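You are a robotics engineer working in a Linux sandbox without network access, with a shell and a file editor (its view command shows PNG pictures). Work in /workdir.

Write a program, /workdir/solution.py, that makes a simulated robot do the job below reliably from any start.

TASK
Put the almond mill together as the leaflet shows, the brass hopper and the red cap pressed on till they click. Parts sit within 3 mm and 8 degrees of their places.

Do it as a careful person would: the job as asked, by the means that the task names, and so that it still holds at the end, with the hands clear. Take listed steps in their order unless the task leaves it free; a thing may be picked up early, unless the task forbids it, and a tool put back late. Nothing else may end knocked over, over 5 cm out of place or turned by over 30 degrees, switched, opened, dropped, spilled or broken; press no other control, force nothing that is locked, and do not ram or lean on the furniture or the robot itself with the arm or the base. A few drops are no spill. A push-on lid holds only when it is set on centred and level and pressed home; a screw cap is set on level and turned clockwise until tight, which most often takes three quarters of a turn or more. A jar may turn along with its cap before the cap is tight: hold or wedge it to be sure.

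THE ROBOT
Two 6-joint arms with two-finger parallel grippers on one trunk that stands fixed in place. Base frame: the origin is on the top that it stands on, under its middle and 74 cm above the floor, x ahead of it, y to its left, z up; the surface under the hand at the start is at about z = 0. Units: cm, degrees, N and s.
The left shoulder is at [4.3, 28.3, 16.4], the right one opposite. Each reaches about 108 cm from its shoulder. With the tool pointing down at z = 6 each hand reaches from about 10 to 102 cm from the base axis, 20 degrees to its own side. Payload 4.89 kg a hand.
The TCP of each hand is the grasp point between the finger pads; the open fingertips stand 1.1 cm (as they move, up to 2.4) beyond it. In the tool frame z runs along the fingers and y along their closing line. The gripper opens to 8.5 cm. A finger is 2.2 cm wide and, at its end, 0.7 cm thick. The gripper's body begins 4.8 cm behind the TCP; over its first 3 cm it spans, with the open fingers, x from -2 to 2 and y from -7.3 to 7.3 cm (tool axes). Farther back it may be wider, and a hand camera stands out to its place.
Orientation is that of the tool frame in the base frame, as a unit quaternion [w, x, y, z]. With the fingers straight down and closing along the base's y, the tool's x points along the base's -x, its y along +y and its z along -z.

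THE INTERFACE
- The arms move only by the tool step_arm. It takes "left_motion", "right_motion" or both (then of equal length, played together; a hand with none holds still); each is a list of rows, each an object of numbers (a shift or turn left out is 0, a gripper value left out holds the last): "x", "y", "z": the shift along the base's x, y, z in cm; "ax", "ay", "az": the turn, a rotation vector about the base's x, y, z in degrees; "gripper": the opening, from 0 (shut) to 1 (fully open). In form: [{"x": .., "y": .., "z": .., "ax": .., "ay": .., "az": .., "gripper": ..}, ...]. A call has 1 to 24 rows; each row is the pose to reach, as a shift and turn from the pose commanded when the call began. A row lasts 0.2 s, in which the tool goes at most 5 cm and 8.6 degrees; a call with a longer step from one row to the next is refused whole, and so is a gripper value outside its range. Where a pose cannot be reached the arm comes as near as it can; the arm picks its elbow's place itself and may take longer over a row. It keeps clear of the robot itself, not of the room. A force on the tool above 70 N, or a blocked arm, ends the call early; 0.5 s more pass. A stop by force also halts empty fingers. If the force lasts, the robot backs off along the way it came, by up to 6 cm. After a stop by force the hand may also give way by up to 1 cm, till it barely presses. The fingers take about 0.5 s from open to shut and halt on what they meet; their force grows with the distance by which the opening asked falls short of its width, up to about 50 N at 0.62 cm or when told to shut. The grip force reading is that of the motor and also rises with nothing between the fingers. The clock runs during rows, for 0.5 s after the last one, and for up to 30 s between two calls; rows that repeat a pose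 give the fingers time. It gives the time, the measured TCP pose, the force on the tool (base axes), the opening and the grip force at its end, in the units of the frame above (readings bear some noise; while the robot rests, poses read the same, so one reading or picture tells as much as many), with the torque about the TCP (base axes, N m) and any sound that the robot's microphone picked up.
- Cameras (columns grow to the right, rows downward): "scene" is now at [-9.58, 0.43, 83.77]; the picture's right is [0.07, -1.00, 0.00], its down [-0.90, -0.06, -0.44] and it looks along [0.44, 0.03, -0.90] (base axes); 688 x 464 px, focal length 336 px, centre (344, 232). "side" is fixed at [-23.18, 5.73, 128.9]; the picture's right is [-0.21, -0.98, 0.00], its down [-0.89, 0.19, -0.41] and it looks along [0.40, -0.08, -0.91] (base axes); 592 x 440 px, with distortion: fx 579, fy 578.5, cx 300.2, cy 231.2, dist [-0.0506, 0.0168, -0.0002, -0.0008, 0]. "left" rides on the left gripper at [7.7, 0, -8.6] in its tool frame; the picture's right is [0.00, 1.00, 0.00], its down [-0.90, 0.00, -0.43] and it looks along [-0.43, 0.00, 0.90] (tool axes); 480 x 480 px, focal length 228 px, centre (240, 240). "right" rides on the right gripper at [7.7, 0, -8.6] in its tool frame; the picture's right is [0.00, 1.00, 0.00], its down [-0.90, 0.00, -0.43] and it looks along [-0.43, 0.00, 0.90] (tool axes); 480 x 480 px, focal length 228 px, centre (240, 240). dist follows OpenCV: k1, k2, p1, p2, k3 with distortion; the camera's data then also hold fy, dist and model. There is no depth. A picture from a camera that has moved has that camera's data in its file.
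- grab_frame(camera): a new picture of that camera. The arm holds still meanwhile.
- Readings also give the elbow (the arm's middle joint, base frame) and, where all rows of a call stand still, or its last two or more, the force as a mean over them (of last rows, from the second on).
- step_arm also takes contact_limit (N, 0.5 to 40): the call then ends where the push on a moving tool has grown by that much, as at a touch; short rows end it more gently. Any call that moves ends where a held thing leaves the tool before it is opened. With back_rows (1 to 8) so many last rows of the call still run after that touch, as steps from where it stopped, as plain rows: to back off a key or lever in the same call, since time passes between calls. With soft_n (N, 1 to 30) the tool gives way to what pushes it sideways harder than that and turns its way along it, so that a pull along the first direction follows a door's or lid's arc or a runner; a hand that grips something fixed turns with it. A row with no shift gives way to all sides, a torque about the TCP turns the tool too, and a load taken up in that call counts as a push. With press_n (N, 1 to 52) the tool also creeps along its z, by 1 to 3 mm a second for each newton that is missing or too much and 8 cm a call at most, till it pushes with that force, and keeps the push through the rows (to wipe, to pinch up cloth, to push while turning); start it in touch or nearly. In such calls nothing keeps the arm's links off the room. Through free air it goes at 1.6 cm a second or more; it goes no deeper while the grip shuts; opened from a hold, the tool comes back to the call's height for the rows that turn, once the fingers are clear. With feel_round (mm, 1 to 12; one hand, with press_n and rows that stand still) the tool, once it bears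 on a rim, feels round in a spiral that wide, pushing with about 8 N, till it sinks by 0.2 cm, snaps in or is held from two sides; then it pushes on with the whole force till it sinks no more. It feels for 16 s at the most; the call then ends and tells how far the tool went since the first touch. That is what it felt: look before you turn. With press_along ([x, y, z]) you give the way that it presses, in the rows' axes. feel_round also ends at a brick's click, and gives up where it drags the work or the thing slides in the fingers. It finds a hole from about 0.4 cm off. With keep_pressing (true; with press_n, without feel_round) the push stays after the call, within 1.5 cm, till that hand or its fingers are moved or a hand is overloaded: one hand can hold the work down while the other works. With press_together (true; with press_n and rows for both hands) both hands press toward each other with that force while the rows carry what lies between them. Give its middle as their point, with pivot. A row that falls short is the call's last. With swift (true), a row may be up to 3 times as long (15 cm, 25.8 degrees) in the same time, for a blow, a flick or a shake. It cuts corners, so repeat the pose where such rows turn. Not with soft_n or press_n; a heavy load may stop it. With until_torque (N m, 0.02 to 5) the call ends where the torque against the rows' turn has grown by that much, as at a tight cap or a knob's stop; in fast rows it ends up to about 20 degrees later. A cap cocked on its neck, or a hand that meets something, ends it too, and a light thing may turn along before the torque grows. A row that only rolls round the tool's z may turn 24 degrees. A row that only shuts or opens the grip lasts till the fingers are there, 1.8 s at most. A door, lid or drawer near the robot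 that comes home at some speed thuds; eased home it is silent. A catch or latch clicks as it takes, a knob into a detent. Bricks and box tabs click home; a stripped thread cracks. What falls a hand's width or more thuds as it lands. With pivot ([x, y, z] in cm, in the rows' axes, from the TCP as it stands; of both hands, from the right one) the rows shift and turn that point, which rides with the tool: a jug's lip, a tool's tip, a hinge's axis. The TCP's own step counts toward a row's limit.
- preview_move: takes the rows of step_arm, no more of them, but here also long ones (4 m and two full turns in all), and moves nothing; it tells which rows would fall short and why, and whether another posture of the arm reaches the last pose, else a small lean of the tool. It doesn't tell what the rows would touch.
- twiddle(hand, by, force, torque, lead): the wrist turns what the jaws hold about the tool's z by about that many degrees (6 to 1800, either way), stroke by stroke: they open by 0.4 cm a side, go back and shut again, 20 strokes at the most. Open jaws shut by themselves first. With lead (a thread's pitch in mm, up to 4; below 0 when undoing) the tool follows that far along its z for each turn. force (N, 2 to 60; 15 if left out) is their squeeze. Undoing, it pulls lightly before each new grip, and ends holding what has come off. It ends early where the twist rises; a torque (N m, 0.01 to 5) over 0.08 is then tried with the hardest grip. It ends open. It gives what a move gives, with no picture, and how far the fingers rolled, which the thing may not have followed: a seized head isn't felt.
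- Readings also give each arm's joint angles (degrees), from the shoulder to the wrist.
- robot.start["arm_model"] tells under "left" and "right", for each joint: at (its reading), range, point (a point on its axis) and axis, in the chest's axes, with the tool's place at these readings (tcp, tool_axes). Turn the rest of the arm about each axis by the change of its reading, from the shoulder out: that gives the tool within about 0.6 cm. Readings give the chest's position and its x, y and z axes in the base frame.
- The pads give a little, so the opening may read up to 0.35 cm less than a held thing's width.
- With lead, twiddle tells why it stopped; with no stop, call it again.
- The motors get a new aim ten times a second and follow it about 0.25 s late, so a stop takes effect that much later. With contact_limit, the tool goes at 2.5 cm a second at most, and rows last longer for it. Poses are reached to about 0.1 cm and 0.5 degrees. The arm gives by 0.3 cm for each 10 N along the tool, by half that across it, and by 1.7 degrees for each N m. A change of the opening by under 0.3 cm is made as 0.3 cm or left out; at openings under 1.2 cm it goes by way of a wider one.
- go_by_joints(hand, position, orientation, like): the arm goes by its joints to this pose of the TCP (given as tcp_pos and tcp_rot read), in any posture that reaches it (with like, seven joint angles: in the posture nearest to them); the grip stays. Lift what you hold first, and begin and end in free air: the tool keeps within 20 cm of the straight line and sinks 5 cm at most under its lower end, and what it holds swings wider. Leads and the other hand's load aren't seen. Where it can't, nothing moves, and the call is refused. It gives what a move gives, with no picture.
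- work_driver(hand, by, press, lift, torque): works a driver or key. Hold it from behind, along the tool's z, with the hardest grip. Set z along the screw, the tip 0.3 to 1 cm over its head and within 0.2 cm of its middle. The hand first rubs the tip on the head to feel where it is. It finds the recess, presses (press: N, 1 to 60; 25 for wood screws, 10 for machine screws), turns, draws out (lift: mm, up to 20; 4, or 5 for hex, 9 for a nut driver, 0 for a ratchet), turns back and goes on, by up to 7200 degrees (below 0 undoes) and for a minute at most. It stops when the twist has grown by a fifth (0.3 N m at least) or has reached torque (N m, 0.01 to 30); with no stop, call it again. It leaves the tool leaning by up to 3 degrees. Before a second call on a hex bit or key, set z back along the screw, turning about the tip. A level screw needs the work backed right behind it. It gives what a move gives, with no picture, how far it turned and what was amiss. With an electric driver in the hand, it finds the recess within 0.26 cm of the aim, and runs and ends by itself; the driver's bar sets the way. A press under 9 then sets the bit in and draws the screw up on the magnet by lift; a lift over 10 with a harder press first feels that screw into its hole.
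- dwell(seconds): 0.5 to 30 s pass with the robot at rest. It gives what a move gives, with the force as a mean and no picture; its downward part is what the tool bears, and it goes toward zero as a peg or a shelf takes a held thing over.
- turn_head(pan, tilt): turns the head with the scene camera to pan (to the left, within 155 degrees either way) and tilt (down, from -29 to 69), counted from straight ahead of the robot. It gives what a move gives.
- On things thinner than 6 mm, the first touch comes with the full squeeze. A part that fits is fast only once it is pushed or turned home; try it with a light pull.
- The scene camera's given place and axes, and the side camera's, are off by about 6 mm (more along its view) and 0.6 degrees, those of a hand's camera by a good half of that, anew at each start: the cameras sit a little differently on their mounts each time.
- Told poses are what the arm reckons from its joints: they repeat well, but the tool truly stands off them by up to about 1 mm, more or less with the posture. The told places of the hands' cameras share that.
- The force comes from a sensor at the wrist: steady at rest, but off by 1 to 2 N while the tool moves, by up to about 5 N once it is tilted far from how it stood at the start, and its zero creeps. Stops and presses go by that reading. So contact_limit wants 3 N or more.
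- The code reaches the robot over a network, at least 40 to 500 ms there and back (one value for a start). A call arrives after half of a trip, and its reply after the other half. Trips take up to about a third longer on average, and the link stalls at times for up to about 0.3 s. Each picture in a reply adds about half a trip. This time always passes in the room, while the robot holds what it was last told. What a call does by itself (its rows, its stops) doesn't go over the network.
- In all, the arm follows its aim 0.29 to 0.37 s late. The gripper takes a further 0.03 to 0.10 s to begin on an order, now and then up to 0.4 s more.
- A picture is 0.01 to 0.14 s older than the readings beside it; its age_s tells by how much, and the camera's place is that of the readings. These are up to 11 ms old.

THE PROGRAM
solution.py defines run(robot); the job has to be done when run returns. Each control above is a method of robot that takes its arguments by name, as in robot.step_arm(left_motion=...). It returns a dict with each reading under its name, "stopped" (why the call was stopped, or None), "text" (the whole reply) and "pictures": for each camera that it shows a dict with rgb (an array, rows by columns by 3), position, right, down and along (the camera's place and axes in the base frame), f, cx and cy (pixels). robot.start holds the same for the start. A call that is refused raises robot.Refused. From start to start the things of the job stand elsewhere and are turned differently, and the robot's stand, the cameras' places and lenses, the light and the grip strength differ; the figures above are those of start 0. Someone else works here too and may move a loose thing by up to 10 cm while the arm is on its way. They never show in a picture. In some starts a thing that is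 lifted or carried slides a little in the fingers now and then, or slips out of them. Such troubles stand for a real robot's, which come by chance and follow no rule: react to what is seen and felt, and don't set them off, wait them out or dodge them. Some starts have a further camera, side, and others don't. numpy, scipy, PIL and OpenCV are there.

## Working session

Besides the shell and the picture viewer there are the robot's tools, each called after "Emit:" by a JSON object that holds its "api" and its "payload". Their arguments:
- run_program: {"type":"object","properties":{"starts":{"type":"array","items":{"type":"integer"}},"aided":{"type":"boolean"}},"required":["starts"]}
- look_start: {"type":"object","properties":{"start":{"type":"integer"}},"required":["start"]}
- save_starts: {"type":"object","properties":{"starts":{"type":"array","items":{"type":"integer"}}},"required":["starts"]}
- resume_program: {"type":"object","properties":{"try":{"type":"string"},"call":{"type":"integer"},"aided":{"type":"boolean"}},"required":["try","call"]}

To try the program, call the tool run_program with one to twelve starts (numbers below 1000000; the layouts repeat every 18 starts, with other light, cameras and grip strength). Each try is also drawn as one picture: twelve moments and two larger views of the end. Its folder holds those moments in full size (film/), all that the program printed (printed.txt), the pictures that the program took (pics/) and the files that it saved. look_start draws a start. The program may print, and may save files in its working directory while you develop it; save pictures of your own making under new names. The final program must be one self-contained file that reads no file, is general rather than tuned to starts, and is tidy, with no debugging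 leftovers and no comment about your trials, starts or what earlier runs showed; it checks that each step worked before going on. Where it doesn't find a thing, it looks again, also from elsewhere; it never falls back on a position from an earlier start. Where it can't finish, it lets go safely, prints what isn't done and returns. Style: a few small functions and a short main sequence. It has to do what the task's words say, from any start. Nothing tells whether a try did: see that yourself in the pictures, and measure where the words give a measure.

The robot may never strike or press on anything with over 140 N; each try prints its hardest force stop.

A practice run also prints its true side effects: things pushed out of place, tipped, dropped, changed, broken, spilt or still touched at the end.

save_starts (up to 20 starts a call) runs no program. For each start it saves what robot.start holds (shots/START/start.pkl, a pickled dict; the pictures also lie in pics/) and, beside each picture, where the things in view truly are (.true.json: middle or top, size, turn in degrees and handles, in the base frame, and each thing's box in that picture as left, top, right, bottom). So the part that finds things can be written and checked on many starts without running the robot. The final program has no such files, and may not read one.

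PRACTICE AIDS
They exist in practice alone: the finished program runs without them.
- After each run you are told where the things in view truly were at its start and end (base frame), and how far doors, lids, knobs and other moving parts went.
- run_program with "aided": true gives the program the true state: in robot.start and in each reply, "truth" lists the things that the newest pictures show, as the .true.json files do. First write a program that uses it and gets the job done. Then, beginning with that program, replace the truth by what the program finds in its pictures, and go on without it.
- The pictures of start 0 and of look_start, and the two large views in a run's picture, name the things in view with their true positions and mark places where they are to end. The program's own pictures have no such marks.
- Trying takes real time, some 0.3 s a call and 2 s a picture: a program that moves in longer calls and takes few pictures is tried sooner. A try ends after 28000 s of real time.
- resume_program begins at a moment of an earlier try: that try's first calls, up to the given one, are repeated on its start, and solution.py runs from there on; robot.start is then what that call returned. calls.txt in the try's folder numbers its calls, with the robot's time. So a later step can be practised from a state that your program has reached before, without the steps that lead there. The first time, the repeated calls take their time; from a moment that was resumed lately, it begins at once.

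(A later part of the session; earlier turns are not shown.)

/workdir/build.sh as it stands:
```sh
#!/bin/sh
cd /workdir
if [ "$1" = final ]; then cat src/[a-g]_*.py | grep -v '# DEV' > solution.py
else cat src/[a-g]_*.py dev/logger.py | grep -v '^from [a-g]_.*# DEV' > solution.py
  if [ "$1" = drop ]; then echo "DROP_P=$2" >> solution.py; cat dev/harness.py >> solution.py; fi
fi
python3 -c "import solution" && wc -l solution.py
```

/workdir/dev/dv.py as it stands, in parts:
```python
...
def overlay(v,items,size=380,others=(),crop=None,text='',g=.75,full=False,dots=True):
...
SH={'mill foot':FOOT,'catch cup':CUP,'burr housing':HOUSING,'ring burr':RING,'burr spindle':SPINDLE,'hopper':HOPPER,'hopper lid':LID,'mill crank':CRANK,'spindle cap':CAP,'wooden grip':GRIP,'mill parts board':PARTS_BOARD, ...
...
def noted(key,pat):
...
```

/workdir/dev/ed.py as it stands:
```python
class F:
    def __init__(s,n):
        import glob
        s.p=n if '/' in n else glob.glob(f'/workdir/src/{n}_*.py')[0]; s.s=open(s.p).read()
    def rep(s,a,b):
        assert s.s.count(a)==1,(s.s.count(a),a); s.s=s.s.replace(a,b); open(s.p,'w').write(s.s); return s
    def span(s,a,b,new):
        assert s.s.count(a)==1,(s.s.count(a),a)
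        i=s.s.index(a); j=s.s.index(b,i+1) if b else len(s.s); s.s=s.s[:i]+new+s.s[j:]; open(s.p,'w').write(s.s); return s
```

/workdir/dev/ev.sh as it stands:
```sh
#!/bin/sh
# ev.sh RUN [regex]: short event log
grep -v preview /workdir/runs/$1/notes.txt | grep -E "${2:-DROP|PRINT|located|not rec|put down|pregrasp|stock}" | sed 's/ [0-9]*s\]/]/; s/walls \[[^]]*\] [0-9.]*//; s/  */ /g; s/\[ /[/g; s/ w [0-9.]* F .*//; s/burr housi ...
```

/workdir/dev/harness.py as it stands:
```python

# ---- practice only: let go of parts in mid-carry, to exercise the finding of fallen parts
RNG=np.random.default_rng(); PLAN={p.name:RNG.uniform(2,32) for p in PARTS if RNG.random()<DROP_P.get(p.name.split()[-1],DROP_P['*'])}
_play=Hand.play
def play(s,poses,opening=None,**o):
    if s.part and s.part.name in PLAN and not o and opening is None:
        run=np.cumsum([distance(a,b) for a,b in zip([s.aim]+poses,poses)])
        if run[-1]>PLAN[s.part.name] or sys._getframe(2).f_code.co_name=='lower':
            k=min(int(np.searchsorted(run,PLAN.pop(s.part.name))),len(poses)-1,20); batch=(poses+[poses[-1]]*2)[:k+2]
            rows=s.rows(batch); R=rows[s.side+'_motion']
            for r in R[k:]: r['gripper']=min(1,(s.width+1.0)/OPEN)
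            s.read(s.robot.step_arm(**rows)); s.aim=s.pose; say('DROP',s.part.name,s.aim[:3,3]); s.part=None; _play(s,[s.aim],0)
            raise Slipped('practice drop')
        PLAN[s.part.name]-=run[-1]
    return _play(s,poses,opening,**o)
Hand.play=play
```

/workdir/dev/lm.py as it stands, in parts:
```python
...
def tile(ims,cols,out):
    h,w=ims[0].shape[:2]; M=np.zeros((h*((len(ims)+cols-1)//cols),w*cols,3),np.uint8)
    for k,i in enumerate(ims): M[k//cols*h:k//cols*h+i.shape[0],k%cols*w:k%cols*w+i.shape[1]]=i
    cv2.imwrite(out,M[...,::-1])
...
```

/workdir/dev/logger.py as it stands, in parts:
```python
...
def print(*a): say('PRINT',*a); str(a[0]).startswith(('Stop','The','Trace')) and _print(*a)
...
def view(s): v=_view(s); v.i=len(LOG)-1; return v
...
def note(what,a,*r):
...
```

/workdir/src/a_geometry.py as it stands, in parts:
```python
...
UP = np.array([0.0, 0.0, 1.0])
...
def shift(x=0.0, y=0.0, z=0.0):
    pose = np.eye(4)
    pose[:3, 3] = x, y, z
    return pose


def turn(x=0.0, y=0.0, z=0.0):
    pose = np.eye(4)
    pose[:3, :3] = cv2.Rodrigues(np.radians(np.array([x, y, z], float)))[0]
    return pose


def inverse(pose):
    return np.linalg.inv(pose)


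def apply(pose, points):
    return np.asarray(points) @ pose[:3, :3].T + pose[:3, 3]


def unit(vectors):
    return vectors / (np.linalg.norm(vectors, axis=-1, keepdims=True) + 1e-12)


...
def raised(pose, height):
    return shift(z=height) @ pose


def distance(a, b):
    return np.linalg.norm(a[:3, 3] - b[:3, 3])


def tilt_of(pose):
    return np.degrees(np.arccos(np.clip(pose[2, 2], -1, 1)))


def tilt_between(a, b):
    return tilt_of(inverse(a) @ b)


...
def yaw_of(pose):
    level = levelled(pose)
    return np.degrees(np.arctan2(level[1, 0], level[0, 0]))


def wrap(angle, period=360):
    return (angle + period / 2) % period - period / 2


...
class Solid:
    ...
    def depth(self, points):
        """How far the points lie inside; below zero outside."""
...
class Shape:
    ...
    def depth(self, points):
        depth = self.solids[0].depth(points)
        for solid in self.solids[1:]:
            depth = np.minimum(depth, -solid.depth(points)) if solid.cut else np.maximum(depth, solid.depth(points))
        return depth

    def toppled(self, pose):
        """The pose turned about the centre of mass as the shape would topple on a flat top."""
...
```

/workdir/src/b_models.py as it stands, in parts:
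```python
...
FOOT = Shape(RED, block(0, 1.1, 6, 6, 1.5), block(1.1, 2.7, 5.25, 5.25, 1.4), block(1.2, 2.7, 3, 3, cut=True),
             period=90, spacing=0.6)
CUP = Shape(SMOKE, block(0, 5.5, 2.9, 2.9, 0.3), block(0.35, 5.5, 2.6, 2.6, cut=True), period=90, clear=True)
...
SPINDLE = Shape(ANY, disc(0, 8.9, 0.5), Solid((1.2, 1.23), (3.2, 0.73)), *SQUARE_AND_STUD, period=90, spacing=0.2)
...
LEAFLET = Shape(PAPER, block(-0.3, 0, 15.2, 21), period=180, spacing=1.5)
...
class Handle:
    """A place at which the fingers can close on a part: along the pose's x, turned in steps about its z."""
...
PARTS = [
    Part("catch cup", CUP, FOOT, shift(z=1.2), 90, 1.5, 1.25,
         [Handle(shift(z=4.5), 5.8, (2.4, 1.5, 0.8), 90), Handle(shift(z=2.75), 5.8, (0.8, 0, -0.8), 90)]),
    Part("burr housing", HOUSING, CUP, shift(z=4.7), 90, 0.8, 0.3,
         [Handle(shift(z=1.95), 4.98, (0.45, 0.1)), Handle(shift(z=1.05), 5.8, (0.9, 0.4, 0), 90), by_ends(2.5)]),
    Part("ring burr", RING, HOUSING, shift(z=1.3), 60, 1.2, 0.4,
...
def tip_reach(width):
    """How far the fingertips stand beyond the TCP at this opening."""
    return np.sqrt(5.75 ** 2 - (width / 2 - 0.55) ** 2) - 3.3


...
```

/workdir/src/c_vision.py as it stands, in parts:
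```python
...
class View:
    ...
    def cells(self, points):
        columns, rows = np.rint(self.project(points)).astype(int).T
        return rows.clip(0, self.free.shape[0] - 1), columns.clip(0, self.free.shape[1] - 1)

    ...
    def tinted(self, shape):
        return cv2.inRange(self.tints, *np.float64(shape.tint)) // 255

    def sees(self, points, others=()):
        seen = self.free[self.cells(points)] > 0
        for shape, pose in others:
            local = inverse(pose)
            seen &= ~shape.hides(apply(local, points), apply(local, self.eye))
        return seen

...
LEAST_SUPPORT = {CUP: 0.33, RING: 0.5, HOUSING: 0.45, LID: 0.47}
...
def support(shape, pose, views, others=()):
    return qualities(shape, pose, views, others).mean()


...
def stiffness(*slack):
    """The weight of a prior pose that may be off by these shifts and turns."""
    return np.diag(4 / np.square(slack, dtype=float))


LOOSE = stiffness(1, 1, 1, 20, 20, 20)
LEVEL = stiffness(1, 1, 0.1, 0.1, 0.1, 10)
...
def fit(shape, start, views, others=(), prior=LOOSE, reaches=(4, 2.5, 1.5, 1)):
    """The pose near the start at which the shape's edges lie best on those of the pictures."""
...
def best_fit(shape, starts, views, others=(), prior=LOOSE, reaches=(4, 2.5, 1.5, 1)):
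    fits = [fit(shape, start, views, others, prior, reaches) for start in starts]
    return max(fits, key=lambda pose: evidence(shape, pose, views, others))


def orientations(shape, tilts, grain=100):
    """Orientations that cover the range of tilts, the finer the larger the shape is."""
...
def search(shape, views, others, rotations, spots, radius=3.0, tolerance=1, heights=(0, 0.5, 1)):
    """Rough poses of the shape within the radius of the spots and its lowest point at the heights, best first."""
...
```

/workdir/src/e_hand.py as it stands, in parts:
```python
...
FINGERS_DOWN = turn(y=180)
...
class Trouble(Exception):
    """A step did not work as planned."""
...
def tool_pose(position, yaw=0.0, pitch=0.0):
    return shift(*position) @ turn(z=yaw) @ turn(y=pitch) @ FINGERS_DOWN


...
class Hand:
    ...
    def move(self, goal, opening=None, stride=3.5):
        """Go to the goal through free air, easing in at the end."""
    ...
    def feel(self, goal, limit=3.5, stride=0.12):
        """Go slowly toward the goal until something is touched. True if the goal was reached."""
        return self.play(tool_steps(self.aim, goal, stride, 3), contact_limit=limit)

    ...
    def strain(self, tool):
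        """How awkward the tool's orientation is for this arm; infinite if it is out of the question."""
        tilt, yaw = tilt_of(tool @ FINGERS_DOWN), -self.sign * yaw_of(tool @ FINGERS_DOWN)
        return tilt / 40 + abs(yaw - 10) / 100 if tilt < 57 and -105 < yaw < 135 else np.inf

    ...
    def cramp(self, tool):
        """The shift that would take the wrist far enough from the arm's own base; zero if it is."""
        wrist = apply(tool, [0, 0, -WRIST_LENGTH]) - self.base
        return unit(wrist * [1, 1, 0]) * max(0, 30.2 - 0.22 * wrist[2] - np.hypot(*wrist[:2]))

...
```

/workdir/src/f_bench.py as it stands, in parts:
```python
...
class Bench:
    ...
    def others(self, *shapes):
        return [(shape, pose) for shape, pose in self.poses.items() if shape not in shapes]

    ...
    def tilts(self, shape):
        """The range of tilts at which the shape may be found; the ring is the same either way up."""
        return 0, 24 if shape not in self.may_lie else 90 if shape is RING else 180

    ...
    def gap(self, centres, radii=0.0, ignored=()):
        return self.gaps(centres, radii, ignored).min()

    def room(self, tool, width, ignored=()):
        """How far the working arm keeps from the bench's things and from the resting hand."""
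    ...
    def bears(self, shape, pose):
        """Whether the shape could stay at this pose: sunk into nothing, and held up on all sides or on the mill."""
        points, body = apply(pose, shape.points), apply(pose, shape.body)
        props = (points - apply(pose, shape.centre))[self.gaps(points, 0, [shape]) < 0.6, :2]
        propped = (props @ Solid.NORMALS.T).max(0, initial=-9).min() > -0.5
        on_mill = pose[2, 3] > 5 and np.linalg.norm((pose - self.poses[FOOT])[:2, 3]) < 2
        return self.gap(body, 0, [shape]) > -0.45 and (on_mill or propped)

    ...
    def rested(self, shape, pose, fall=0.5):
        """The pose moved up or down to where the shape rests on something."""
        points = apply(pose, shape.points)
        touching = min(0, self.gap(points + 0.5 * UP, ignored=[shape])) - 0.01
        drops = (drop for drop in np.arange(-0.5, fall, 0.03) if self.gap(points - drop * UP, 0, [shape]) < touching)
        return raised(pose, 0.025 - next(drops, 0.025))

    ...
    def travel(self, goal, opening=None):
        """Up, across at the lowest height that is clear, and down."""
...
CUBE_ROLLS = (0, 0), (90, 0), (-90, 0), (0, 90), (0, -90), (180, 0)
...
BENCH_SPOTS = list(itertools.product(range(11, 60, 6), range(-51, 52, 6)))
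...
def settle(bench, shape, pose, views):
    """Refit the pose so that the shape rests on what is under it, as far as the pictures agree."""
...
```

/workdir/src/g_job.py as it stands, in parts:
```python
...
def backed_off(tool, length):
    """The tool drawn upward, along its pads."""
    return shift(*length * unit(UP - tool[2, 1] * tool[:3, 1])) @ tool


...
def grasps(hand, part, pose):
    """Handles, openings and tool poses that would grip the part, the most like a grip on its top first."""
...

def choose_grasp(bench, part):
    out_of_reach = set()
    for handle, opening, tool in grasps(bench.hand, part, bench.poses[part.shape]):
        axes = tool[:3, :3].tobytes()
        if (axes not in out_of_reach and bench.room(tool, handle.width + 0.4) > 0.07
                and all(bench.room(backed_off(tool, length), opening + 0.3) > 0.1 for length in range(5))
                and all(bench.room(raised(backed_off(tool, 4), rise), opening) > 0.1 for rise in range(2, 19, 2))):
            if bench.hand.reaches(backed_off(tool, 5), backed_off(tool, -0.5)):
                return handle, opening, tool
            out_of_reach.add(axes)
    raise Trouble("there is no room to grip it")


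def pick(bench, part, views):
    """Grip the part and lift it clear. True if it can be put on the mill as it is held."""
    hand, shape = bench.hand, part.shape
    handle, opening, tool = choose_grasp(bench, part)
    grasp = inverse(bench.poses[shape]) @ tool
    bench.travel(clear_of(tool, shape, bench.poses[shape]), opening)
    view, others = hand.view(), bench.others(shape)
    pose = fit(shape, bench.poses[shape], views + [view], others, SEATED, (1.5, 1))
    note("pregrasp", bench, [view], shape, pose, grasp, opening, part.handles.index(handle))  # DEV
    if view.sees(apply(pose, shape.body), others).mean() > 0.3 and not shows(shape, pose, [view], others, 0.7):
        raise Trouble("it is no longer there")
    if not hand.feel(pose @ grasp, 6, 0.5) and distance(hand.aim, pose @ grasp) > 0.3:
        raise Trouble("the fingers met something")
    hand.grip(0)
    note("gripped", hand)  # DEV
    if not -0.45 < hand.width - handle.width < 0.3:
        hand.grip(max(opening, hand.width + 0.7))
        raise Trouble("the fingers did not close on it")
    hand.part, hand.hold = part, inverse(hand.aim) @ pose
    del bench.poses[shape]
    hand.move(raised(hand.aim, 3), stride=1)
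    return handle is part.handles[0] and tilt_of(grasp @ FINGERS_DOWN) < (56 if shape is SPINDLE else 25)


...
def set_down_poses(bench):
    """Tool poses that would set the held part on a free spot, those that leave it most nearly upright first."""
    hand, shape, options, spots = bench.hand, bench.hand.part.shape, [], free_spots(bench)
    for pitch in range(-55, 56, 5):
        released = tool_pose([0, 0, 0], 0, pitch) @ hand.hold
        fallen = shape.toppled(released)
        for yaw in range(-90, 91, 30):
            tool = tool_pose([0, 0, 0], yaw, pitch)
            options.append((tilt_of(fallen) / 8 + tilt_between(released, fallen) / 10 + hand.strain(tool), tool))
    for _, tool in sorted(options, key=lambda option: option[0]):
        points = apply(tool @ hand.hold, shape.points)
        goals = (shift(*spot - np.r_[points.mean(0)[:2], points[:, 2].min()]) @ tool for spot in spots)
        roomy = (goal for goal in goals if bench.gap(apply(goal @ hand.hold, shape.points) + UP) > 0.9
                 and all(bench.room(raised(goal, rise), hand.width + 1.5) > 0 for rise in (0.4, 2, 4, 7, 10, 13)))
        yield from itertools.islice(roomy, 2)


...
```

```bash
cd /workdir; for s in 6 1 5; do dev/ev.sh 018_start$s 'DROP|thud' | cut -c1-60 | paste -sd' '; done; for s in 0 1 5 6 7; do dev/ev.sh 018_start$s 'lowered|located|pregrasp' | sed '/housing/,$d' | grep -A1 lowered | cut -c1-90 | paste -sd' '; done; echo; dev/ev.sh 018_start4 | sed -n '/DROP/,$p' | cut -c1-110 | head -12; for s in 0 7; do echo; dev/ev.sh 018_start$s | sed -n '/DROP spindle/,$p' | cut -c1-110| head -14; done
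```

```text
[42] EVENT {'heard': 'thud', 'at': [37.63, 21.52, 18.29]} [42] DROP cup [37.63 21.52 18.29] [112] EVENT {'heard': 'thud', 'at': [27.55, 14.4, 18.03]} [112] DROP housing [27.55 14.4 18.03] [182] EVENT {'heard': 'thud', 'at': [33.01, 23.11, 18.19]} [182] DROP ring [33.01 23.11 18.19] [238] DROP spindle [23.74 0.9 18.12] [257] DROP hopper [30.77 -3.33 20.61] [418] DROP cap [32.15 -13.98 8.74] [496] DROP grip [32.39 -31.91 7.63]
[72] DROP housing [41.22 2.03 12.99] [173] DROP ring [23.01 28.31 12.53] [235] DROP hopper [44.83 -20.44 8.64] [286] DROP lid [32.83 -12.31 20.76] [370] DROP crank [35.6 -11.98 15.77] [426] EVENT {'heard': 'thud', 'at': [32.49, -18.14, 22.2]} [426] DROP cap [32.49 -18.14 22.2 ]
[42] EVENT {'heard': 'thud', 'at': [31.72, 28.23, 18.33]} [42] DROP cup [31.72 28.23 18.33] [114] EVENT {'heard': 'thud', 'at': [41.99, 7.82, 14.31]} [114] DROP ring [41.99 7.82 14.31] [172] DROP spindle [43.13 3.21 18. ] [227] EVENT {'heard': 'thud', 'at': [36.5, -6.6, 21.99]} [227] DROP lid [36.5 -6.6 21.99] [289] DROP crank [42.79 -36.88 7.41] [369] EVENT {'heard': 'thud', 'at': [38.64, -7.71, 21.68]} [369] DROP grip [38.64 -7.71 21.68]
[47] lowered [0. 0.] short 0.04 [53] located cup v19 sup 0.66 at [26.9 6.4 4. ] err [0.09 0.07 -0.02] tilt 0/0 dyaw -0
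[49] lowered [0. 0.] short 1.20 [55] located cup v19 sup 0.65 at [40.6 2.4 4. ] err [0.1 0.07 0.03] tilt 0/0 dyaw 0
[63] lowered [0. 0.] short 1.15 [69] located cup v22 sup 0.62 at [43.3 3.2 4. ] err [0.07 0.18 0.03] tilt 0/0 dyaw -0
[93] lowered [0. 0.] short 0.07 [99] located cup v31 sup 0.56 at [23.8 0.8 4.1] err [-0.03 -0.05 0.06] tilt 0/0 dyaw -0
[96] lowered [0. 0.] short 0.02 [102] located cup v31 sup 0.58 at [30.1 -3.4 4. ] err [-0. 0.12 0.02] tilt 0/0 dyaw 0

[42] DROP cup [35.89 22. 18.54]
[43] PRINT cup: practice drop
[48] not recognised cup v17 sup 0.25 at [33.1 23.6 14. ] err [-4.16 -2.15 10.21] tilt 73/0 dyaw -8
[56] stock cup 0.38 housing 0.71 burr 0.54 spindle 0.52 hopper 0.57 lid 0.55 crank 0.23 cap 0.67 grip 0.65
[60] located cup v23 sup 0.41 at [37.2 25.8 3.9] err [-0.08 0.06 0.1 ] tilt 90/0 dyaw 1
[63] pre cup v24 sup 0.34 lean 70 yaw 16 tcp [-0.54 0. 4.32] open 8.2 handle 0
[71] put down at [43.89 35.94 5. ] tool tilt 55 part 15
[77] located cup v26 sup 0.36 at [43.9 36. 3.3] err [0.05 0.04 0.04] tilt 80/79 dyaw 3
[80] pre cup v27 sup 0.31 lean 40 yaw 31 tcp [-0.29 0. 4.15] open 8.2 handle 0
[80] PRINT cup: it is no longer there
[84] located cup v29 sup 0.36 at [44. 36. 3.4] err [0.06 0.03 0.05] tilt 80/79 dyaw 3
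[87] pre cup v30 sup 0.34 lean 40 yaw 31 tcp [-0.29 0. 4.15] open 8.2 handle 0

[143] DROP spindle [35.35 16.62 15.68]
[144] PRINT spindle: practice drop
[148] not recognised spindle v47 sup 0.51 at [34.8 16.3 0.7] err [0.23 0.45 -0.68] tilt 110/101 dyaw -7
[156] stock spindle 0.61 hopper 0.64 lid 0.69 crank 0.00 cap 0.00 grip 0.62
[160] located spindle v53 sup 0.63 at [34.6 16. 1.4] err [0.05 0.08 -0.01] tilt 101/101 dyaw -41
[163] pre spindle v54 sup 0.58 lean 80 yaw -100 tcp [1.83 1.06 7.57] open 3.4 handle 0
[171] put down at [34.32 22. 3.84] tool tilt 15 part 95
[177] located spindle v56 sup 0.63 at [32.1 22.2 1.9] err [0.14 0.15 -0.04] tilt 95/95 dyaw 36
[180] pre spindle v57 sup 0.55 lean 80 yaw -1 tcp [-1.54 1.54 7.23] open 3.4 handle 0
[188] put down at [33.98 22. 3.84] tool tilt 15 part 95
[194] located spindle v59 sup 0.60 at [32. 21.4 1.8] err [0.1 0.1 0.02] tilt 95/95 dyaw -1
[197] pre spindle v60 sup 0.58 lean 80 yaw 5 tcp [-2.18 0. 7.23] open 3.4 handle 0
[205] put down at [33.98 22. 3.82] tool tilt 15 part 95
[211] located spindle v62 sup 0.61 at [32. 22.1 1.8] err [0.1 0.11 0.01] tilt 95/95 dyaw -1

[191] DROP spindle [36.8 1.19 17.53]
[192] PRINT spindle: practice drop
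[196] not recognised spindle v59 sup 0.25 at [36.2 -0.5 4.9] err [-8.03 -1.41 4.14] tilt 166/95 dyaw -23
[204] stock spindle MISSING hopper 0.59 lid 0.00 crank 0.00 cap 0.00 grip 0.00
[208] not recognised spindle v65 sup 0.16 at [15.8 42.7 6.2] err [-28.39 41.76 5.36] tilt 162/95 dyaw 36
[217] stock spindle MISSING hopper 0.60 lid 0.66 crank 0.66 cap 0.69 grip 0.63
[221] not recognised spindle v71 sup 0.25 at [30.6 -3.6 12.9] err [-13.59 -4.48 12.14] tilt 164/95 dyaw -44
[225] not recognised spindle v73 sup 0.28 at [29.4 -3.1 12.6] err [-14.82 -3.98 11.83] tilt 163/95 dyaw -12
[229] not recognised spindle v75 sup 0.35 at [25. -1. 1.7] err [-19.23 -1.9 0.93] tilt 102/95 dyaw 7
[233] not recognised spindle v77 sup 0.30 at [34.9 -2.6 3.9] err [-9.34 -3.52 3.13] tilt 50/95 dyaw 26
[237] not recognised spindle v79 sup 0.28 at [34.1 -6.5 4.2] err [-10.05 -7.39 3.36] tilt 37/95 dyaw -13
[241] not recognised spindle v81 sup 0.26 at [27.5 -8.3 1.3] err [-16.73 -9.24 0.48] tilt 85/95 dyaw -9
[249] stock spindle MISSING hopper 0.44 lid 0.62 crank 0.57 cap 0.59 grip 0.59
[260] stock spindle MISSING hopper 0.60 lid 0.57 crank 0.55 cap 0.00 grip 0.48
```

```bash
cd /workdir; cat > dev/sp3.py <<'EOF'
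from dv import *
from g_job import *
import collections
for b,sh,V in noted('018_start0','^located burr spindle v56'):
    p=b.poses[sh]; print('axis',p[:3,2]); C=collections.Counter()
    for h,o,t in grasps(b.hand,PARTS[3],p):
        if h is PARTS[3].handles[0]: C[round(tilt_between(p,t@FINGERS_DOWN)),'cramp' if b.hand.cramp(t).any() else b.room(t,1.4)>.07]+=1
    print(sorted((k for k in C.items() if k[0][0]<90),key=str))
ims=[]
for b,sh,V in list(noted('018_start7','^stock'))[-4:-2]:
    t=b.truth['burr spindle']; o=b.others(); t0=time.time(); R=orientations(SPINDLE,(0,180),150); print(len(R))
    for spots in (BENCH_SPOTS,[(41,3),(47,3),(41,-3),(47,-3)]):
        r=search(SPINDLE,V,o,R,spots); print([apply(p,SPINDLE.middle).round().astype(int).tolist()+[round(tilt_of(p))] for p in r[:10]],time.time()-t0)
    p=best_fit(SPINDLE,r,V,o); print(apply(p,SPINDLE.middle),support(SPINDLE,p,V,o),b.bears(SPINDLE,p))
    ims+=[overlay(v,[(SPINDLE,p)],300,o,crop=70) for v in V[2:]]
tile(ims,4,'o.png')
EOF
./py sp3.py
```

```text
axis [ 1.   -0.   -0.09]
[((40, np.False_), 36), ((50, np.False_), 90), ((60, np.False_), 108), ((70, np.False_), 126), ((80, np.False_), 141), ((80, np.True_), 3)]
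1750
[[43, 2, 1, 103], [43, 2, 1, 103], [15, 44, 5, 39], [52, 14, 2, 103], [14, 26, 6, 167], [16, 44, 5, 13], [51, 14, 2, 77], [14, 26, 6, 167], [49, 16, 5, 141], [50, 16, 4, 141]] 9.008711099624634
[[43, 2, 1, 103], [43, 2, 1, 103], [44, 1, 1, 90], [42, 0, 5, 129], [44, 2, 1, 90], [42, 0, 5, 129], [44, 0, 1, 90], [44, 0, 1, 90]] 10.782324075698853
[44.3   0.76  0.73] 0.5687496328368734 True
1750
[[38, -52, 5, 154], [36, -54, 5, 154], [29, -53, 5, 154], [43, 0, 2, 77], [43, 0, 2, 77], [43, 0, 3, 64], [29, -54, 5, 154], [43, 1, 3, 64], [38, -52, 5, 39], [16, -43, 4, 51]] 6.77364182472229
[[43, 0, 2, 77], [43, 0, 2, 77], [43, 0, 3, 64], [43, 1, 3, 64], [44, -2, 1, 103], [44, -1, 1, 103], [44, 1, 1, 103], [44, 0, 1, 103]] 8.434535026550293
[44.35  0.88  1.03] 0.5071270630654808 True
```

View /workdir/dev/o.png

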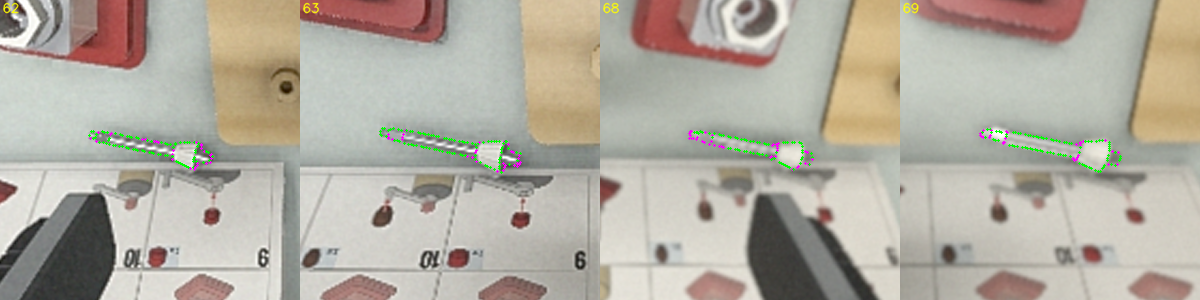

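```bash
cd /workdir; cat > dev/e6.py <<'EOF'
from ed import F
F('b').rep('Handle(shift(z=7.2), 1.0, (1.5, 0.3))','Handle(shift(z=6), 1.0, (0.3, 0.1, 0))').rep('(-0.01, 0.03, 0.6)','(-0.02, 0.025, 0.6)')
F('c').span('def shows(','def stiffness(','''def clarity(shape, pose, views, others=()):
    return support(shape, pose, views, others) / LEAST_SUPPORT.get(shape, 0.4)


def shows(shape, pose, views, others=()):
    """Whether the pictures show the shape at this pose; without its tint, the edges must be the clearer."""
    body = apply(pose, shape.body)
    tints = np.concatenate([[0]] + [view.tinted(shape)[view.cells(body[view.sees(body, others)])] for view in views])
    return clarity(shape, pose, views, others) > (1 if tints.mean() > 0.3 else 1.4)


''').rep('''def search(shape''','''def resting(shape, rotations):
    """Those of the orientations in which the shape stands nearly upright or has its weight nearly as low as can be."""
    heights = -(rotations[:, 2, :3] @ (shape.points - shape.centre).T).min(1)
    return rotations[(rotations[:, 2, 2] > 0.9) | (heights < heights.min() + 1.8)]


def search(shape''')
F('f').rep('not shows(shape, pose, seeing, others, 0.85)','clarity(shape, pose, seeing, others) < 0.85') \
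 .rep('not shows(shape, hand.hold, views, rigour=0.6)','clarity(shape, hand.hold, views) < 0.7') \
 .span('''    for shape in (shape for shape in loose if shape not in bench.poses):''','''    note("stock"''','''    for shape in loose:
        if shape not in bench.poses:
            hints = bench.hints[shape] = likely_poses(bench, shape, views)
            if shows(shape, hints[0], views, bench.others()) and bench.bears(shape, hints[0]):
                bench.poses[shape] = hints.pop(0)
''').rep('''def take_stock(''','''def likely_poses(bench, shape, views):
    """The three places on the bench at which the survey pictures best show the shape."""
    others, reaches = bench.others(), (2.5, 1.5, 1)
    rough = search(shape, views, others, resting(shape, orientations(shape, bench.tilts(shape), 130)), BENCH_SPOTS)
    fits = [fit(shape, pose, views, others, LOOSE, reaches) for pose in rough[:10]]
    fits += [fit(shape, bench.rested(shape, shape.toppled(pose), 3), views, others, LEVEL) for pose in rough[:5]]
    fits.sort(key=lambda pose: -support(shape, pose, views, others)
              - 0.1 * shows(shape, pose, views, others) - 0.15 * bench.bears(shape, pose))
    middles = [pose @ shift(*shape.middle) for pose in fits]
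    return [pose for index, pose in enumerate(fits)
            if all(distance(middles[index], better) > 3 for better in middles[:index])][:3]


def take_stock(''').span('''    if shape is CUP and steepest > 24:''','''    if shows(shape, pose, views, others) and bench.bears(shape, pose):
        return settle''','').rep('''def locate(''','''def probe_cup(bench, views):
    """The clear cup looks much the same on any side, so dip the fingertips into its top to tell how it lies."""
    hand, others, middle = bench.hand, bench.others(CUP), bench.poses[CUP] @ shift(*CUP.middle)
    upright, *fallen = sorted((middle @ turn(*roll) @ shift(*-CUP.middle) for roll in CUBE_ROLLS), key=tilt_of)
    tool = tool_pose(apply(upright, CUP.high * UP) + tip_reach(0) * UP, wrap(yaw_of(upright), 90))
    bench.travel(raised(tool, 2), 0)
    hollow = hand.feel(raised(tool, -0.8), stride=0.2)
    hand.move(raised(tool, 3), stride=1)
    bench.poses[CUP] = settle(bench, CUP, best_fit(CUP, [upright] if hollow else fallen, views, others), views)


def locate(''').rep('''            note("located"''','''            if shape is CUP and CUP in bench.may_lie:
                probe_cup(bench, views)
            pose = bench.poses[shape]  # DEV
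            note("located"''')
F('g').rep('not shows(shape, pose, [view], others, 0.7)','clarity(shape, pose, [view], others) < 0.7')
EOF
./py e6.py; cat > dev/stk.py <<'EOF'
# re-run the stock search for the part that was being looked for, on logged surveys
from dv import *
from g_job import *
from multiprocessing import Pool
def job(key):
    out=[]
    for n,(b,sh,V) in enumerate(noted(key,'^stock')):
        f=b.poses[FOOT][:2,3]
        done=lambda p:np.linalg.norm(f-b.truth[p.name]['centre'][:2])<1 or b.truth[p.name]['centre'][2]>15
        todo=[p for p in PARTS if not done(p)]
        if not n or n>7: continue
        p=todo[0]; t=b.truth[p.name]; s=p.shape
        if sum(v.sees(np.array([t['centre']]))[0] for v in V)<2: continue
        b.poses.pop(s,None); b.may_lie.add(s); t0=time.time()
        H=likely_poses(b,s,V); o=b.others()
        out.append(p.name.split()[-1][:4]+f'{t["tilt"]}:'+('' if shows(s,H[0],V,o) and b.bears(s,H[0]) else '?')+','.join(f'{support(s,q,V,o):.2f}'[1:]+'T'*int(np.linalg.norm(apply(q,s.middle)-t['centre'])<2) for q in H[:2]))
    print(key,*out)
if __name__=='__main__':
    cv2.setNumThreads(1); Pool(2).map(job,[f.split('/')[-1] for f in sorted(glob.glob('/workdir/runs/'+sys.argv[1]))],1)
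EOF
time ./py stk.py '01[78]_start*'
```

```text
017_start11 cup15:.58T,.26 hopp0:.74T,.19 hopp0:.73T,.26
017_start16 cup0:.50T,.28 hopp90:.70T,.31 grip0:.78T,.42 grip0:.77T,.42
017_start2 cup0:.42T,.17 hopp90:.78T,.25 lid0:.67T,.28 cap0:.68T,.46 grip180:.87T,.40
017_start13 hous41:.63T,.18 spin107:.59T,.19 hopp0:.59T,.28 cran0:.60T,.23 cran6:.68T,.33
017_start3 hous13:.63T,.21 burr0:.74T,.22 spin95:.48T,.29
017_start7 cup90:.48T,.22 cup90:.39T,.14 hous26:.68T,.20
018_start0 hous0:.70T,.21 spin101:.61T,.21
018_start1 hous180:.65T,.16 hous0:.74T,.23 lid0:.75T,.28 cap0:.79T,.49
018_start4 cup0:.40T,.09
018_start5 burr25:.76T,.23 lid0:.80T,.32 grip84:.73T,.48
018_start6 cup90:.40T,.27 hous0:.69T,.34 burr161:.73T,.27 cap85:.59T,.53
018_start7 cup90:.46T,.22 hous0:.72T,.24 spin95:.57T,.29 spin95:.52T,.30 spin95:?.29,.29 spin95:?.23,.23
real	2m28.781s
user	4m13.164s
sys	0m4.078s
```

```bash
cd /workdir; cat > dev/mc1.py <<'EOF'
from dv import *
from g_job import *
from multiprocessing import Pool
def job(key):
    rng=np.random.default_rng(int(key.split('start')[1])); out=[]
    for b,sh,V in noted(key,'^pregrasp'):
        part=[p for p in PARTS if p.shape is sh][0]; a=b.poses[sh][:2,3].copy(); f=b.poses[FOOT][:2,3]; del b.poses[sh]
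        b.walls=np.maximum(b.poses[LEAFLET][:2,3]+[13.5,68],[0,59]); n=0
        for h in b.hands: h.reaches=lambda *a:True
        for _ in range(200):
            R=np.eye(4); R[:3,:3]=Rotation.random(random_state=rng).as_matrix(); R=sh.toppled(R); P=apply(R,sh.points)
            xy=a+(f-a)*rng.random()+rng.normal(0,7,2); z=rng.integers(2); p=shift(*xy-P.mean(0)[:2],z-P[:,2].min())@R
            ok=lambda p:b.gap(apply(p,sh.points)+.03*UP)>-.005 and b.gap(apply(p,sh.centre)[None]*[1,1,0]+(z+.1)*UP)<.15
            if not ok(p): continue
            d=unit(rng.normal(size=2))*.1
            for k in range(60):
                if not ok(shift(*d)@p): break
                p=shift(*d)@p
            b.poses[sh]=p; h0=b.hand
            if b.hand.sign*(p[1,3]-f[1])<-5: b.hand=b.hands[b.hand is b.hands[0]]
            res=[]
            for _ in range(2):
                try: choose_grasp(b,part); res.append(1); break
                except Trouble: res.append(0); b.hand=b.hands[b.hand is b.hands[0]]
            b.hand=h0; out.append(res[0])
            if not res[0]: print(key,part.name,round(tilt_of(p)),apply(p,sh.middle).round(1),'other hand',res[1],[n for n,s in SH.items() if s in b.poses and s is not sh and s.depth(apply(inverse(b.poses[s])@p,sh.points)).max()>-1.5])
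            del b.poses[sh]; n+=1
            if n==4: break
    return out
if __name__=='__main__':
    cv2.setNumThreads(1); o=sum(Pool(2).map(job,['016_start0','016_start9','016_start10','016_start12'],1),[]); print(len(o),sum(o))
EOF
time timeout 560 ./py mc1.py
```

```text
016_start10 catch cup 180 [61.   6.8  2.8] other hand 0 ['mill leaflet']
016_start10 burr spindle 95 [63.1 -1.8  0.9] other hand 0 []
016_start12 mill crank 90 [56.7  0.2  0.9] other hand 0 ['mill leaflet']
016_start12 spindle cap 90 [33.4 -9.3  0.9] other hand 0 ['mill foot']
016_start10 mill crank 91 [ 61.  -15.3   0.9] other hand 0 []
016_start10 mill crank 100 [57.8 -6.8  0.8] other hand 0 ['mill leaflet']
152 146
real	1m48.592s
user	3m18.937s
sys	0m0.300s
```

```bash
cd /workdir; cat > dev/e7.py <<'EOF'
from ed import F
F('g').span('def choose_grasp(','def pick(','''def choose_grasp(bench, part):
    """The best grasp with room for the hand; failing that, one at which a finger may have to edge the part aside."""
    out_of_reach, options = set(), grasps(bench.hand, part, bench.poses[part.shape])
    for least, (handle, opening, tool) in itertools.product((0.08, -0.3), options):
        axes = tool[:3, :3].tobytes()
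        if (axes not in out_of_reach and bench.room(tool, handle.width + 0.4) > least
                and all(bench.room(backed_off(tool, length), opening + 0.3) > least for length in range(5))
                and all(bench.room(raised(backed_off(tool, 4), rise), opening) > 0.1 for rise in range(2, 19, 2))):
            if bench.hand.reaches(backed_off(tool, 5), backed_off(tool, -0.5)):
                return handle, opening, tool
            out_of_reach.add(axes)
    raise Trouble("there is no room to grip it")


''').rep('''            options.append((tilt_of(fallen) / 8 + tilt_between(released, fallen) / 10 + hand.strain(tool), tool))
''','''            outward = (turn(z=yaw) @ fallen)[:2, 2] @ [0.5, 0.5 * hand.sign]
            cost = tilt_of(fallen) / 8 + tilt_between(released, fallen) / 10 + hand.strain(tool) - outward
            options.append((cost, tool))
''')
EOF
./py e7.py; ./build.sh drop "{'*':0.5,'cup':1,'spindle':1}"
```

```text
1488 solution.py
```

Emit:
{"api": "run_program", "payload": {"starts": [0,4,7,10,12,15], "aided": true}}

```text
start 0: the program ran to its end; ended at 1156 s after 544 calls; force stops 0; side effects: none; picture: runs/019_start0/film.png
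truly, at the start (base frame, cm): mill foot middle [26.8, 6.3, 1.4], turned -173.0 degrees; catch cup middle [29.0, 24.7, 3.8], turned 66.0 degrees; burr housing middle [19.1, 19.9, 2.2], turned -30.0 degrees; ring burr middle [42.4, 27.7, 2.1], turned 43.0 degrees; burr spindle middle [37.3, 24.8, 6.6], turned -87.0 degrees; hopper lid middle [26.2, -9.9, 2.0], turned -169.0 degrees; mill crank middle [21.0, -28.4, 2.4], turned 159.0 degrees; wooden grip middle [25.7, -18.8, 2.8], turned 175.0 degrees; hopper middle [39.4, -9.3, 4.1], turned 144.0 degrees; spindle cap middle [22.1, -22.7, 1.8], turned -98.0 degrees; mill leaflet middle [57.6, 5.3, 13.3], turned -89.0 degrees; mill parts board middle [31.0, 30.0, 1.2], turned -87.0 degrees; crank board middle [31.6, -18.7, 1.0], turned -89.0 degrees
truly, at the end (base frame, cm): mill foot middle [26.8, 6.3, 1.4], turned -173.0 degrees; catch cup middle [26.8, 6.3, 3.9], turned 97.0 degrees; burr housing middle [26.8, 6.3, 7.1], turned 7.0 degrees; ring burr middle [26.8, 6.3, 8.3], turned 7.0 degrees; burr spindle middle [26.7, 6.3, 11.4], turned 97.0 degrees; hopper lid middle [26.7, 6.3, 13.8], turned -171.0 degrees; mill crank middle [23.0, 5.8, 16.5], turned -173.0 degrees; wooden grip middle [19.3, 5.4, 17.5], turned 168.0 degrees; hopper middle [26.8, 6.3, 10.3], turned 77.0 degrees; spindle cap middle [26.6, 6.3, 16.9], turned -97.0 degrees; napkin middle [33.6, -48.8, 3.2], its own corners [[34.8, -41.5, 0.0], [39.9, -49.2, 0.4], [32.7, -56.8, 0.1], [29.3, -49.5, 3.5]], 19% lying open; mill parts board middle [31.1, 30.0, 1.2], turned -87.0 degrees; crank board middle [31.6, -18.6, 1.0], turned -89.0 degrees
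The mill is put together.

start 4: the program ran to its end; ended at 1057 s after 509 calls; force stops 0; side effects: none; picture: runs/019_start4/film.png
truly, at the start (base frame, cm): mill foot middle [25.4, 6.5, 1.4], turned -176.0 degrees; catch cup middle [39.4, 34.0, 3.8], turned -160.0 degrees; burr housing middle [19.9, 32.3, 2.3], turned -53.0 degrees; ring burr middle [13.7, 21.7, 1.8], turned 113.0 degrees; burr spindle middle [32.7, 22.5, 6.6], turned -95.0 degrees; hopper lid middle [14.5, -15.3, 1.6], turned -95.0 degrees; mill crank middle [21.2, -23.6, 2.6], turned -140.0 degrees; wooden grip middle [38.7, -13.8, 2.8], turned 11.0 degrees; hopper middle [31.6, -6.4, 4.1], turned 35.0 degrees; spindle cap middle [13.6, -7.5, 0.8], turned -83.0 degrees; mill leaflet middle [52.6, 5.0, 13.3], turned -90.0 degrees; crank board middle [27.8, -16.9, 1.0], turned -90.0 degrees
truly, at the end (base frame, cm): mill foot middle [25.4, 6.5, 1.4], turned -176.0 degrees; catch cup middle [25.4, 6.5, 4.0], turned -176.0 degrees; burr housing middle [25.4, 6.6, 7.1], turned 94.0 degrees; ring burr middle [25.4, 6.5, 8.3], turned 155.0 degrees; burr spindle middle [25.4, 6.5, 11.4], turned -88.0 degrees; hopper lid middle [25.4, 6.5, 13.8], turned 0.0 degrees; mill crank middle [25.5, 2.8, 16.5], turned -88.0 degrees; wooden grip middle [25.6, -0.9, 17.5], turned 60.0 degrees; hopper middle [25.4, 6.6, 10.3], turned 26.0 degrees; spindle cap middle [25.4, 6.4, 16.9], turned -77.0 degrees; napkin middle [28.6, -48.8, 3.2], its own corners [[29.8, -41.5, 0.0], [34.9, -49.1, 0.4], [27.7, -56.8, 0.1], [24.4, -49.5, 3.5]], 19% lying open; mill parts board middle [27.2, 28.6, 1.2], turned -94.0 degrees; crank board middle [27.7, -16.9, 1.0], turned -90.0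 degrees; mill leaflet middle [52.6, 5.0, 13.3], turned -90.0 degrees
The mill is put together.

start 7: the program ran to its end; ended at 1068 s after 600 calls; force stops 0; side effects: none; picture: runs/019_start7/film.png
truly, at the start (base frame, cm): mill foot middle [30.1, -3.5, 1.4], turned -100.0 degrees; catch cup middle [22.1, 20.8, 3.8], turned -23.0 degrees; burr housing middle [21.8, 30.6, 2.1], turned -47.0 degrees; ring burr middle [30.1, 15.9, 2.1], turned 74.0 degrees; burr spindle middle [38.0, 13.0, 6.6], turned -90.0 degrees; hopper lid middle [37.0, -35.8, 2.0], turned 16.0 degrees; mill crank middle [26.0, -30.1, 2.8], turned -90.0 degrees; wooden grip middle [40.9, -29.1, 2.8], turned -169.0 degrees; hopper middle [26.8, -19.0, 4.1], turned -83.0 degrees; spindle cap middle [27.3, -37.2, 1.8], turned 59.0 degrees; mill leaflet middle [55.5, -8.6, 13.3], turned -90.0 degrees; mill parts board middle [32.0, 18.5, 1.2], turned -90.0 degrees; crank board middle [32.0, -26.5, 1.0], turned -90.0 degrees
truly, at the end (base frame, cm): mill foot middle [30.1, -3.5, 1.4], turned -100.0 degrees; catch cup middle [30.1, -3.5, 4.0], turned -9.0 degrees; burr housing middle [30.1, -3.5, 7.2], turned -9.0 degrees; ring burr middle [30.1, -3.4, 8.3], turned 51.0 degrees; burr spindle middle [30.1, -3.5, 11.4], turned -103.0 degrees; hopper lid middle [30.0, -3.5, 13.8], turned 116.0 degrees; mill crank middle [29.2, -7.1, 16.5], turned -103.0 degrees; wooden grip middle [28.3, -10.7, 17.5], turned -155.0 degrees; hopper middle [30.1, -3.5, 10.3], turned -78.0 degrees; spindle cap middle [30.0, -3.6, 16.9], turned 26.0 degrees; napkin middle [33.6, -58.8, 3.2], its own corners [[34.8, -51.5, 0.0], [39.9, -59.2, 0.4], [32.7, -66.8, 0.1], [29.3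, -59.5, 3.5]], 19% lying open; crank board middle [32.0, -26.5, 1.0], turned -90.0 degrees; mill parts board middle [32.0, 18.4, 1.2], turned -90.0 degrees; mill leaflet middle [55.8, -8.6, 13.3], turned -90.0 degrees
The mill is put together.

start 10: the program ran to its end; ended at 732 s after 430 calls; force stops 0; side effects: none; picture: runs/019_start10/film.png
truly, at the start (base frame, cm): mill foot middle [41.5, 0.2, 1.4], turned -178.0 degrees; catch cup middle [42.7, 31.4, 3.8], turned -152.0 degrees; burr housing middle [26.6, 23.6, 2.3], turned -165.0 degrees; ring burr middle [35.0, 12.9, 2.1], turned -54.0 degrees; burr spindle middle [41.5, 19.2, 6.6], turned -79.0 degrees; hopper lid middle [37.0, -28.2, 2.0], turned -173.0 degrees; mill crank middle [48.7, -27.7, 2.1], turned 167.0 degrees; wooden grip middle [35.7, -14.9, 2.8], turned -92.0 degrees; hopper middle [44.7, -19.0, 4.1], turned 31.0 degrees; spindle cap middle [37.6, -10.5, 1.8], turned 15.0 degrees; mill leaflet middle [61.8, 1.0, 13.3], turned -89.0 degrees; crank board middle [37.0, -21.5, 1.0], turned -90.0 degrees; mill parts board middle [34.5, 23.4, 1.2], turned -79.0 degrees; napkin middle [38.6, -53.8, 3.2], its own corners [[39.8, -46.5, 0.0], [44.9, -54.2, 0.4], [37.7, -61.8, 0.1], [34.3, -54.5, 3.5]], 19% lying open
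truly, at the end (base frame, cm): mill foot middle [41.5, 0.2, 1.4], turned -178.0 degrees; catch cup middle [41.6, 0.2, 4.0], turned -178.0 degrees; burr housing middle [41.6, 0.3, 7.2], turned -179.0 degrees; ring burr middle [41.6, 0.3, 8.3], turned -58.0 degrees; burr spindle middle [41.6, 0.3, 11.4], turned -83.0 degrees; hopper lid middle [41.6, 0.3, 13.8], turned -174.0 degrees; mill crank middle [41.1, 4.0, 16.5], turned 97.0 degrees; wooden grip middle [40.7, 7.6, 17.5], turned -172.0 degrees; hopper middle [41.6, 0.3, 10.3], turned 35.0 degrees; spindle cap middle [41.6, 0.4, 16.9], turned 7.0 degrees; napkin middle [38.6, -53.8, 3.2], its own corners [[39.8, -46.5, 0.0], [44.9, -54.2, 0.4], [37.7, -61.8, 0.1], [34.3, -54.5, 3.5]], 19% lying open; mill parts board middle [34.5, 23.4, 1.2], turned -79.0 degrees; crank board middle [37.0, -21.5, 1.0], turned -90.0 degrees
The mill is put together.

start 12: the program ran to its end; ended at 1034 s after 566 calls; force stops 0; side effects: none; picture: runs/019_start12/film.png
truly, at the start (base frame, cm): mill foot middle [39.5, -5.1, 1.4], turned 13.0 degrees; catch cup middle [26.7, 30.3, 3.8], turned -75.0 degrees; burr housing middle [26.0, 20.1, 2.3], turned -22.0 degrees; ring burr middle [34.7, 8.0, 1.8], turned 92.0 degrees; burr spindle middle [42.7, 17.1, 6.6], turned -76.0 degrees; hopper lid middle [24.2, -29.9, 1.7], turned -100.0 degrees; mill crank middle [24.9, -16.2, 2.1], turned -79.0 degrees; wooden grip middle [31.3, -36.6, 2.8], turned -66.0 degrees; hopper middle [44.7, -31.1, 4.1], turned -61.0 degrees; spindle cap middle [35.4, -20.5, 1.8], turned 168.0 degrees; mill leaflet middle [61.4, -5.9, 13.3], turned -90.0 degrees; crank board middle [37.0, -26.5, 1.0], turned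 -90.0 degrees; mill parts board middle [35.6, 21.0, 1.2], turned -76.0 degrees
truly, at the end (base frame, cm): mill foot middle [39.5, -5.1, 1.4], turned 13.0 degrees; catch cup middle [39.4, -5.0, 3.9], turned -76.0 degrees; burr housing middle [39.4, -5.0, 7.1], turned 104.0 degrees; ring burr middle [39.4, -5.0, 8.3], turned 104.0 degrees; burr spindle middle [39.4, -5.0, 11.4], turned -81.0 degrees; hopper lid middle [39.4, -5.0, 13.8], turned -99.0 degrees; mill crank middle [43.1, -4.4, 16.5], turned 9.0 degrees; wooden grip middle [46.7, -3.8, 17.5], turned -68.0 degrees; hopper middle [39.4, -5.0, 10.3], turned 113.0 degrees; spindle cap middle [39.5, -5.0, 16.9], turned 160.0 degrees; crank board middle [37.0, -26.5, 1.0], turned -90.0 degrees; napkin middle [38.6, -58.8, 3.2], its own corners [[39.8, -51.5, 0.0], [44.9, -59.2, 0.4], [37.7, -66.8, 0.1], [34.3, -59.5, 3.5]], 19% lying open; mill parts board middle [35.7, 17.8, 1.2], turned -85.0 degrees
The mill is put together.

start 15: the program ran to its end; ended at 965 s after 488 calls; force stops 0; side effects: none; picture: runs/019_start15/film.png
truly, at the start (base frame, cm): mill foot middle [37.0, -11.1, 1.4], turned -93.0 degrees; catch cup middle [32.6, 20.6, 3.8], turned -110.0 degrees; burr housing middle [27.9, 11.2, 2.3], turned 70.0 degrees; ring burr middle [27.2, 2.2, 1.7], turned 7.0 degrees; burr spindle middle [36.5, 10.1, 6.6], turned -87.0 degrees; hopper lid middle [21.8, -23.5, 2.0], turned -153.0 degrees; mill crank middle [23.5, -35.0, 2.5], turned 59.0 degrees; wooden grip middle [47.9, -41.4, 1.2], turned -93.0 degrees; hopper middle [40.3, -23.0, 4.1], turned 151.0 degrees; spindle cap middle [33.3, -38.3, 1.8], turned 22.0 degrees; mill leaflet middle [57.1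, -12.6, 13.3], turned -93.0 degrees; crank board middle [31.7, -31.7, 1.0], turned -89.0 degrees; napkin middle [33.6, -63.8, 3.2], its own corners [[34.8, -56.5, 0.0], [39.9, -64.1, 0.4], [32.7, -71.8, 0.1], [29.4, -64.5, 3.5]], 19% lying open; mill parts board middle [30.2, 15.2, 1.2], turned -87.0 degrees
truly, at the end (base frame, cm): mill foot middle [37.0, -11.1, 1.4], turned -93.0 degrees; catch cup middle [37.1, -11.1, 3.9], turned -93.0 degrees; burr housing middle [37.0, -11.1, 7.1], turned 86.0 degrees; ring burr middle [37.1, -11.1, 8.3], turned 146.0 degrees; burr spindle middle [37.1, -11.1, 11.4], turned -97.0 degrees; hopper lid middle [37.1, -11.0, 13.8], turned -156.0 degrees; mill crank middle [40.8, -11.5, 16.5], turned -7.0 degrees; wooden grip middle [44.4, -11.9, 17.5], turned -178.0 degrees; hopper middle [37.0, -11.1, 10.3], turned 149.0 degrees; spindle cap middle [37.2, -11.1, 16.9], turned 17.0 degrees; crank board middle [31.8, -31.7, 1.0], turned -89.0 degrees; napkin middle [33.6, -63.8, 3.2], its own corners [[34.8, -56.5, 0.0], [39.9, -64.1, 0.4], [32.7, -71.8, 0.1], [29.4, -64.5, 3.5]], 19% lying open; mill leaflet middle [57.1, -12.6, 13.3], turned -93.0 degrees; mill parts board middle [30.2, 15.2, 1.2], turned -87.0 degrees
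The mill is put together.
```

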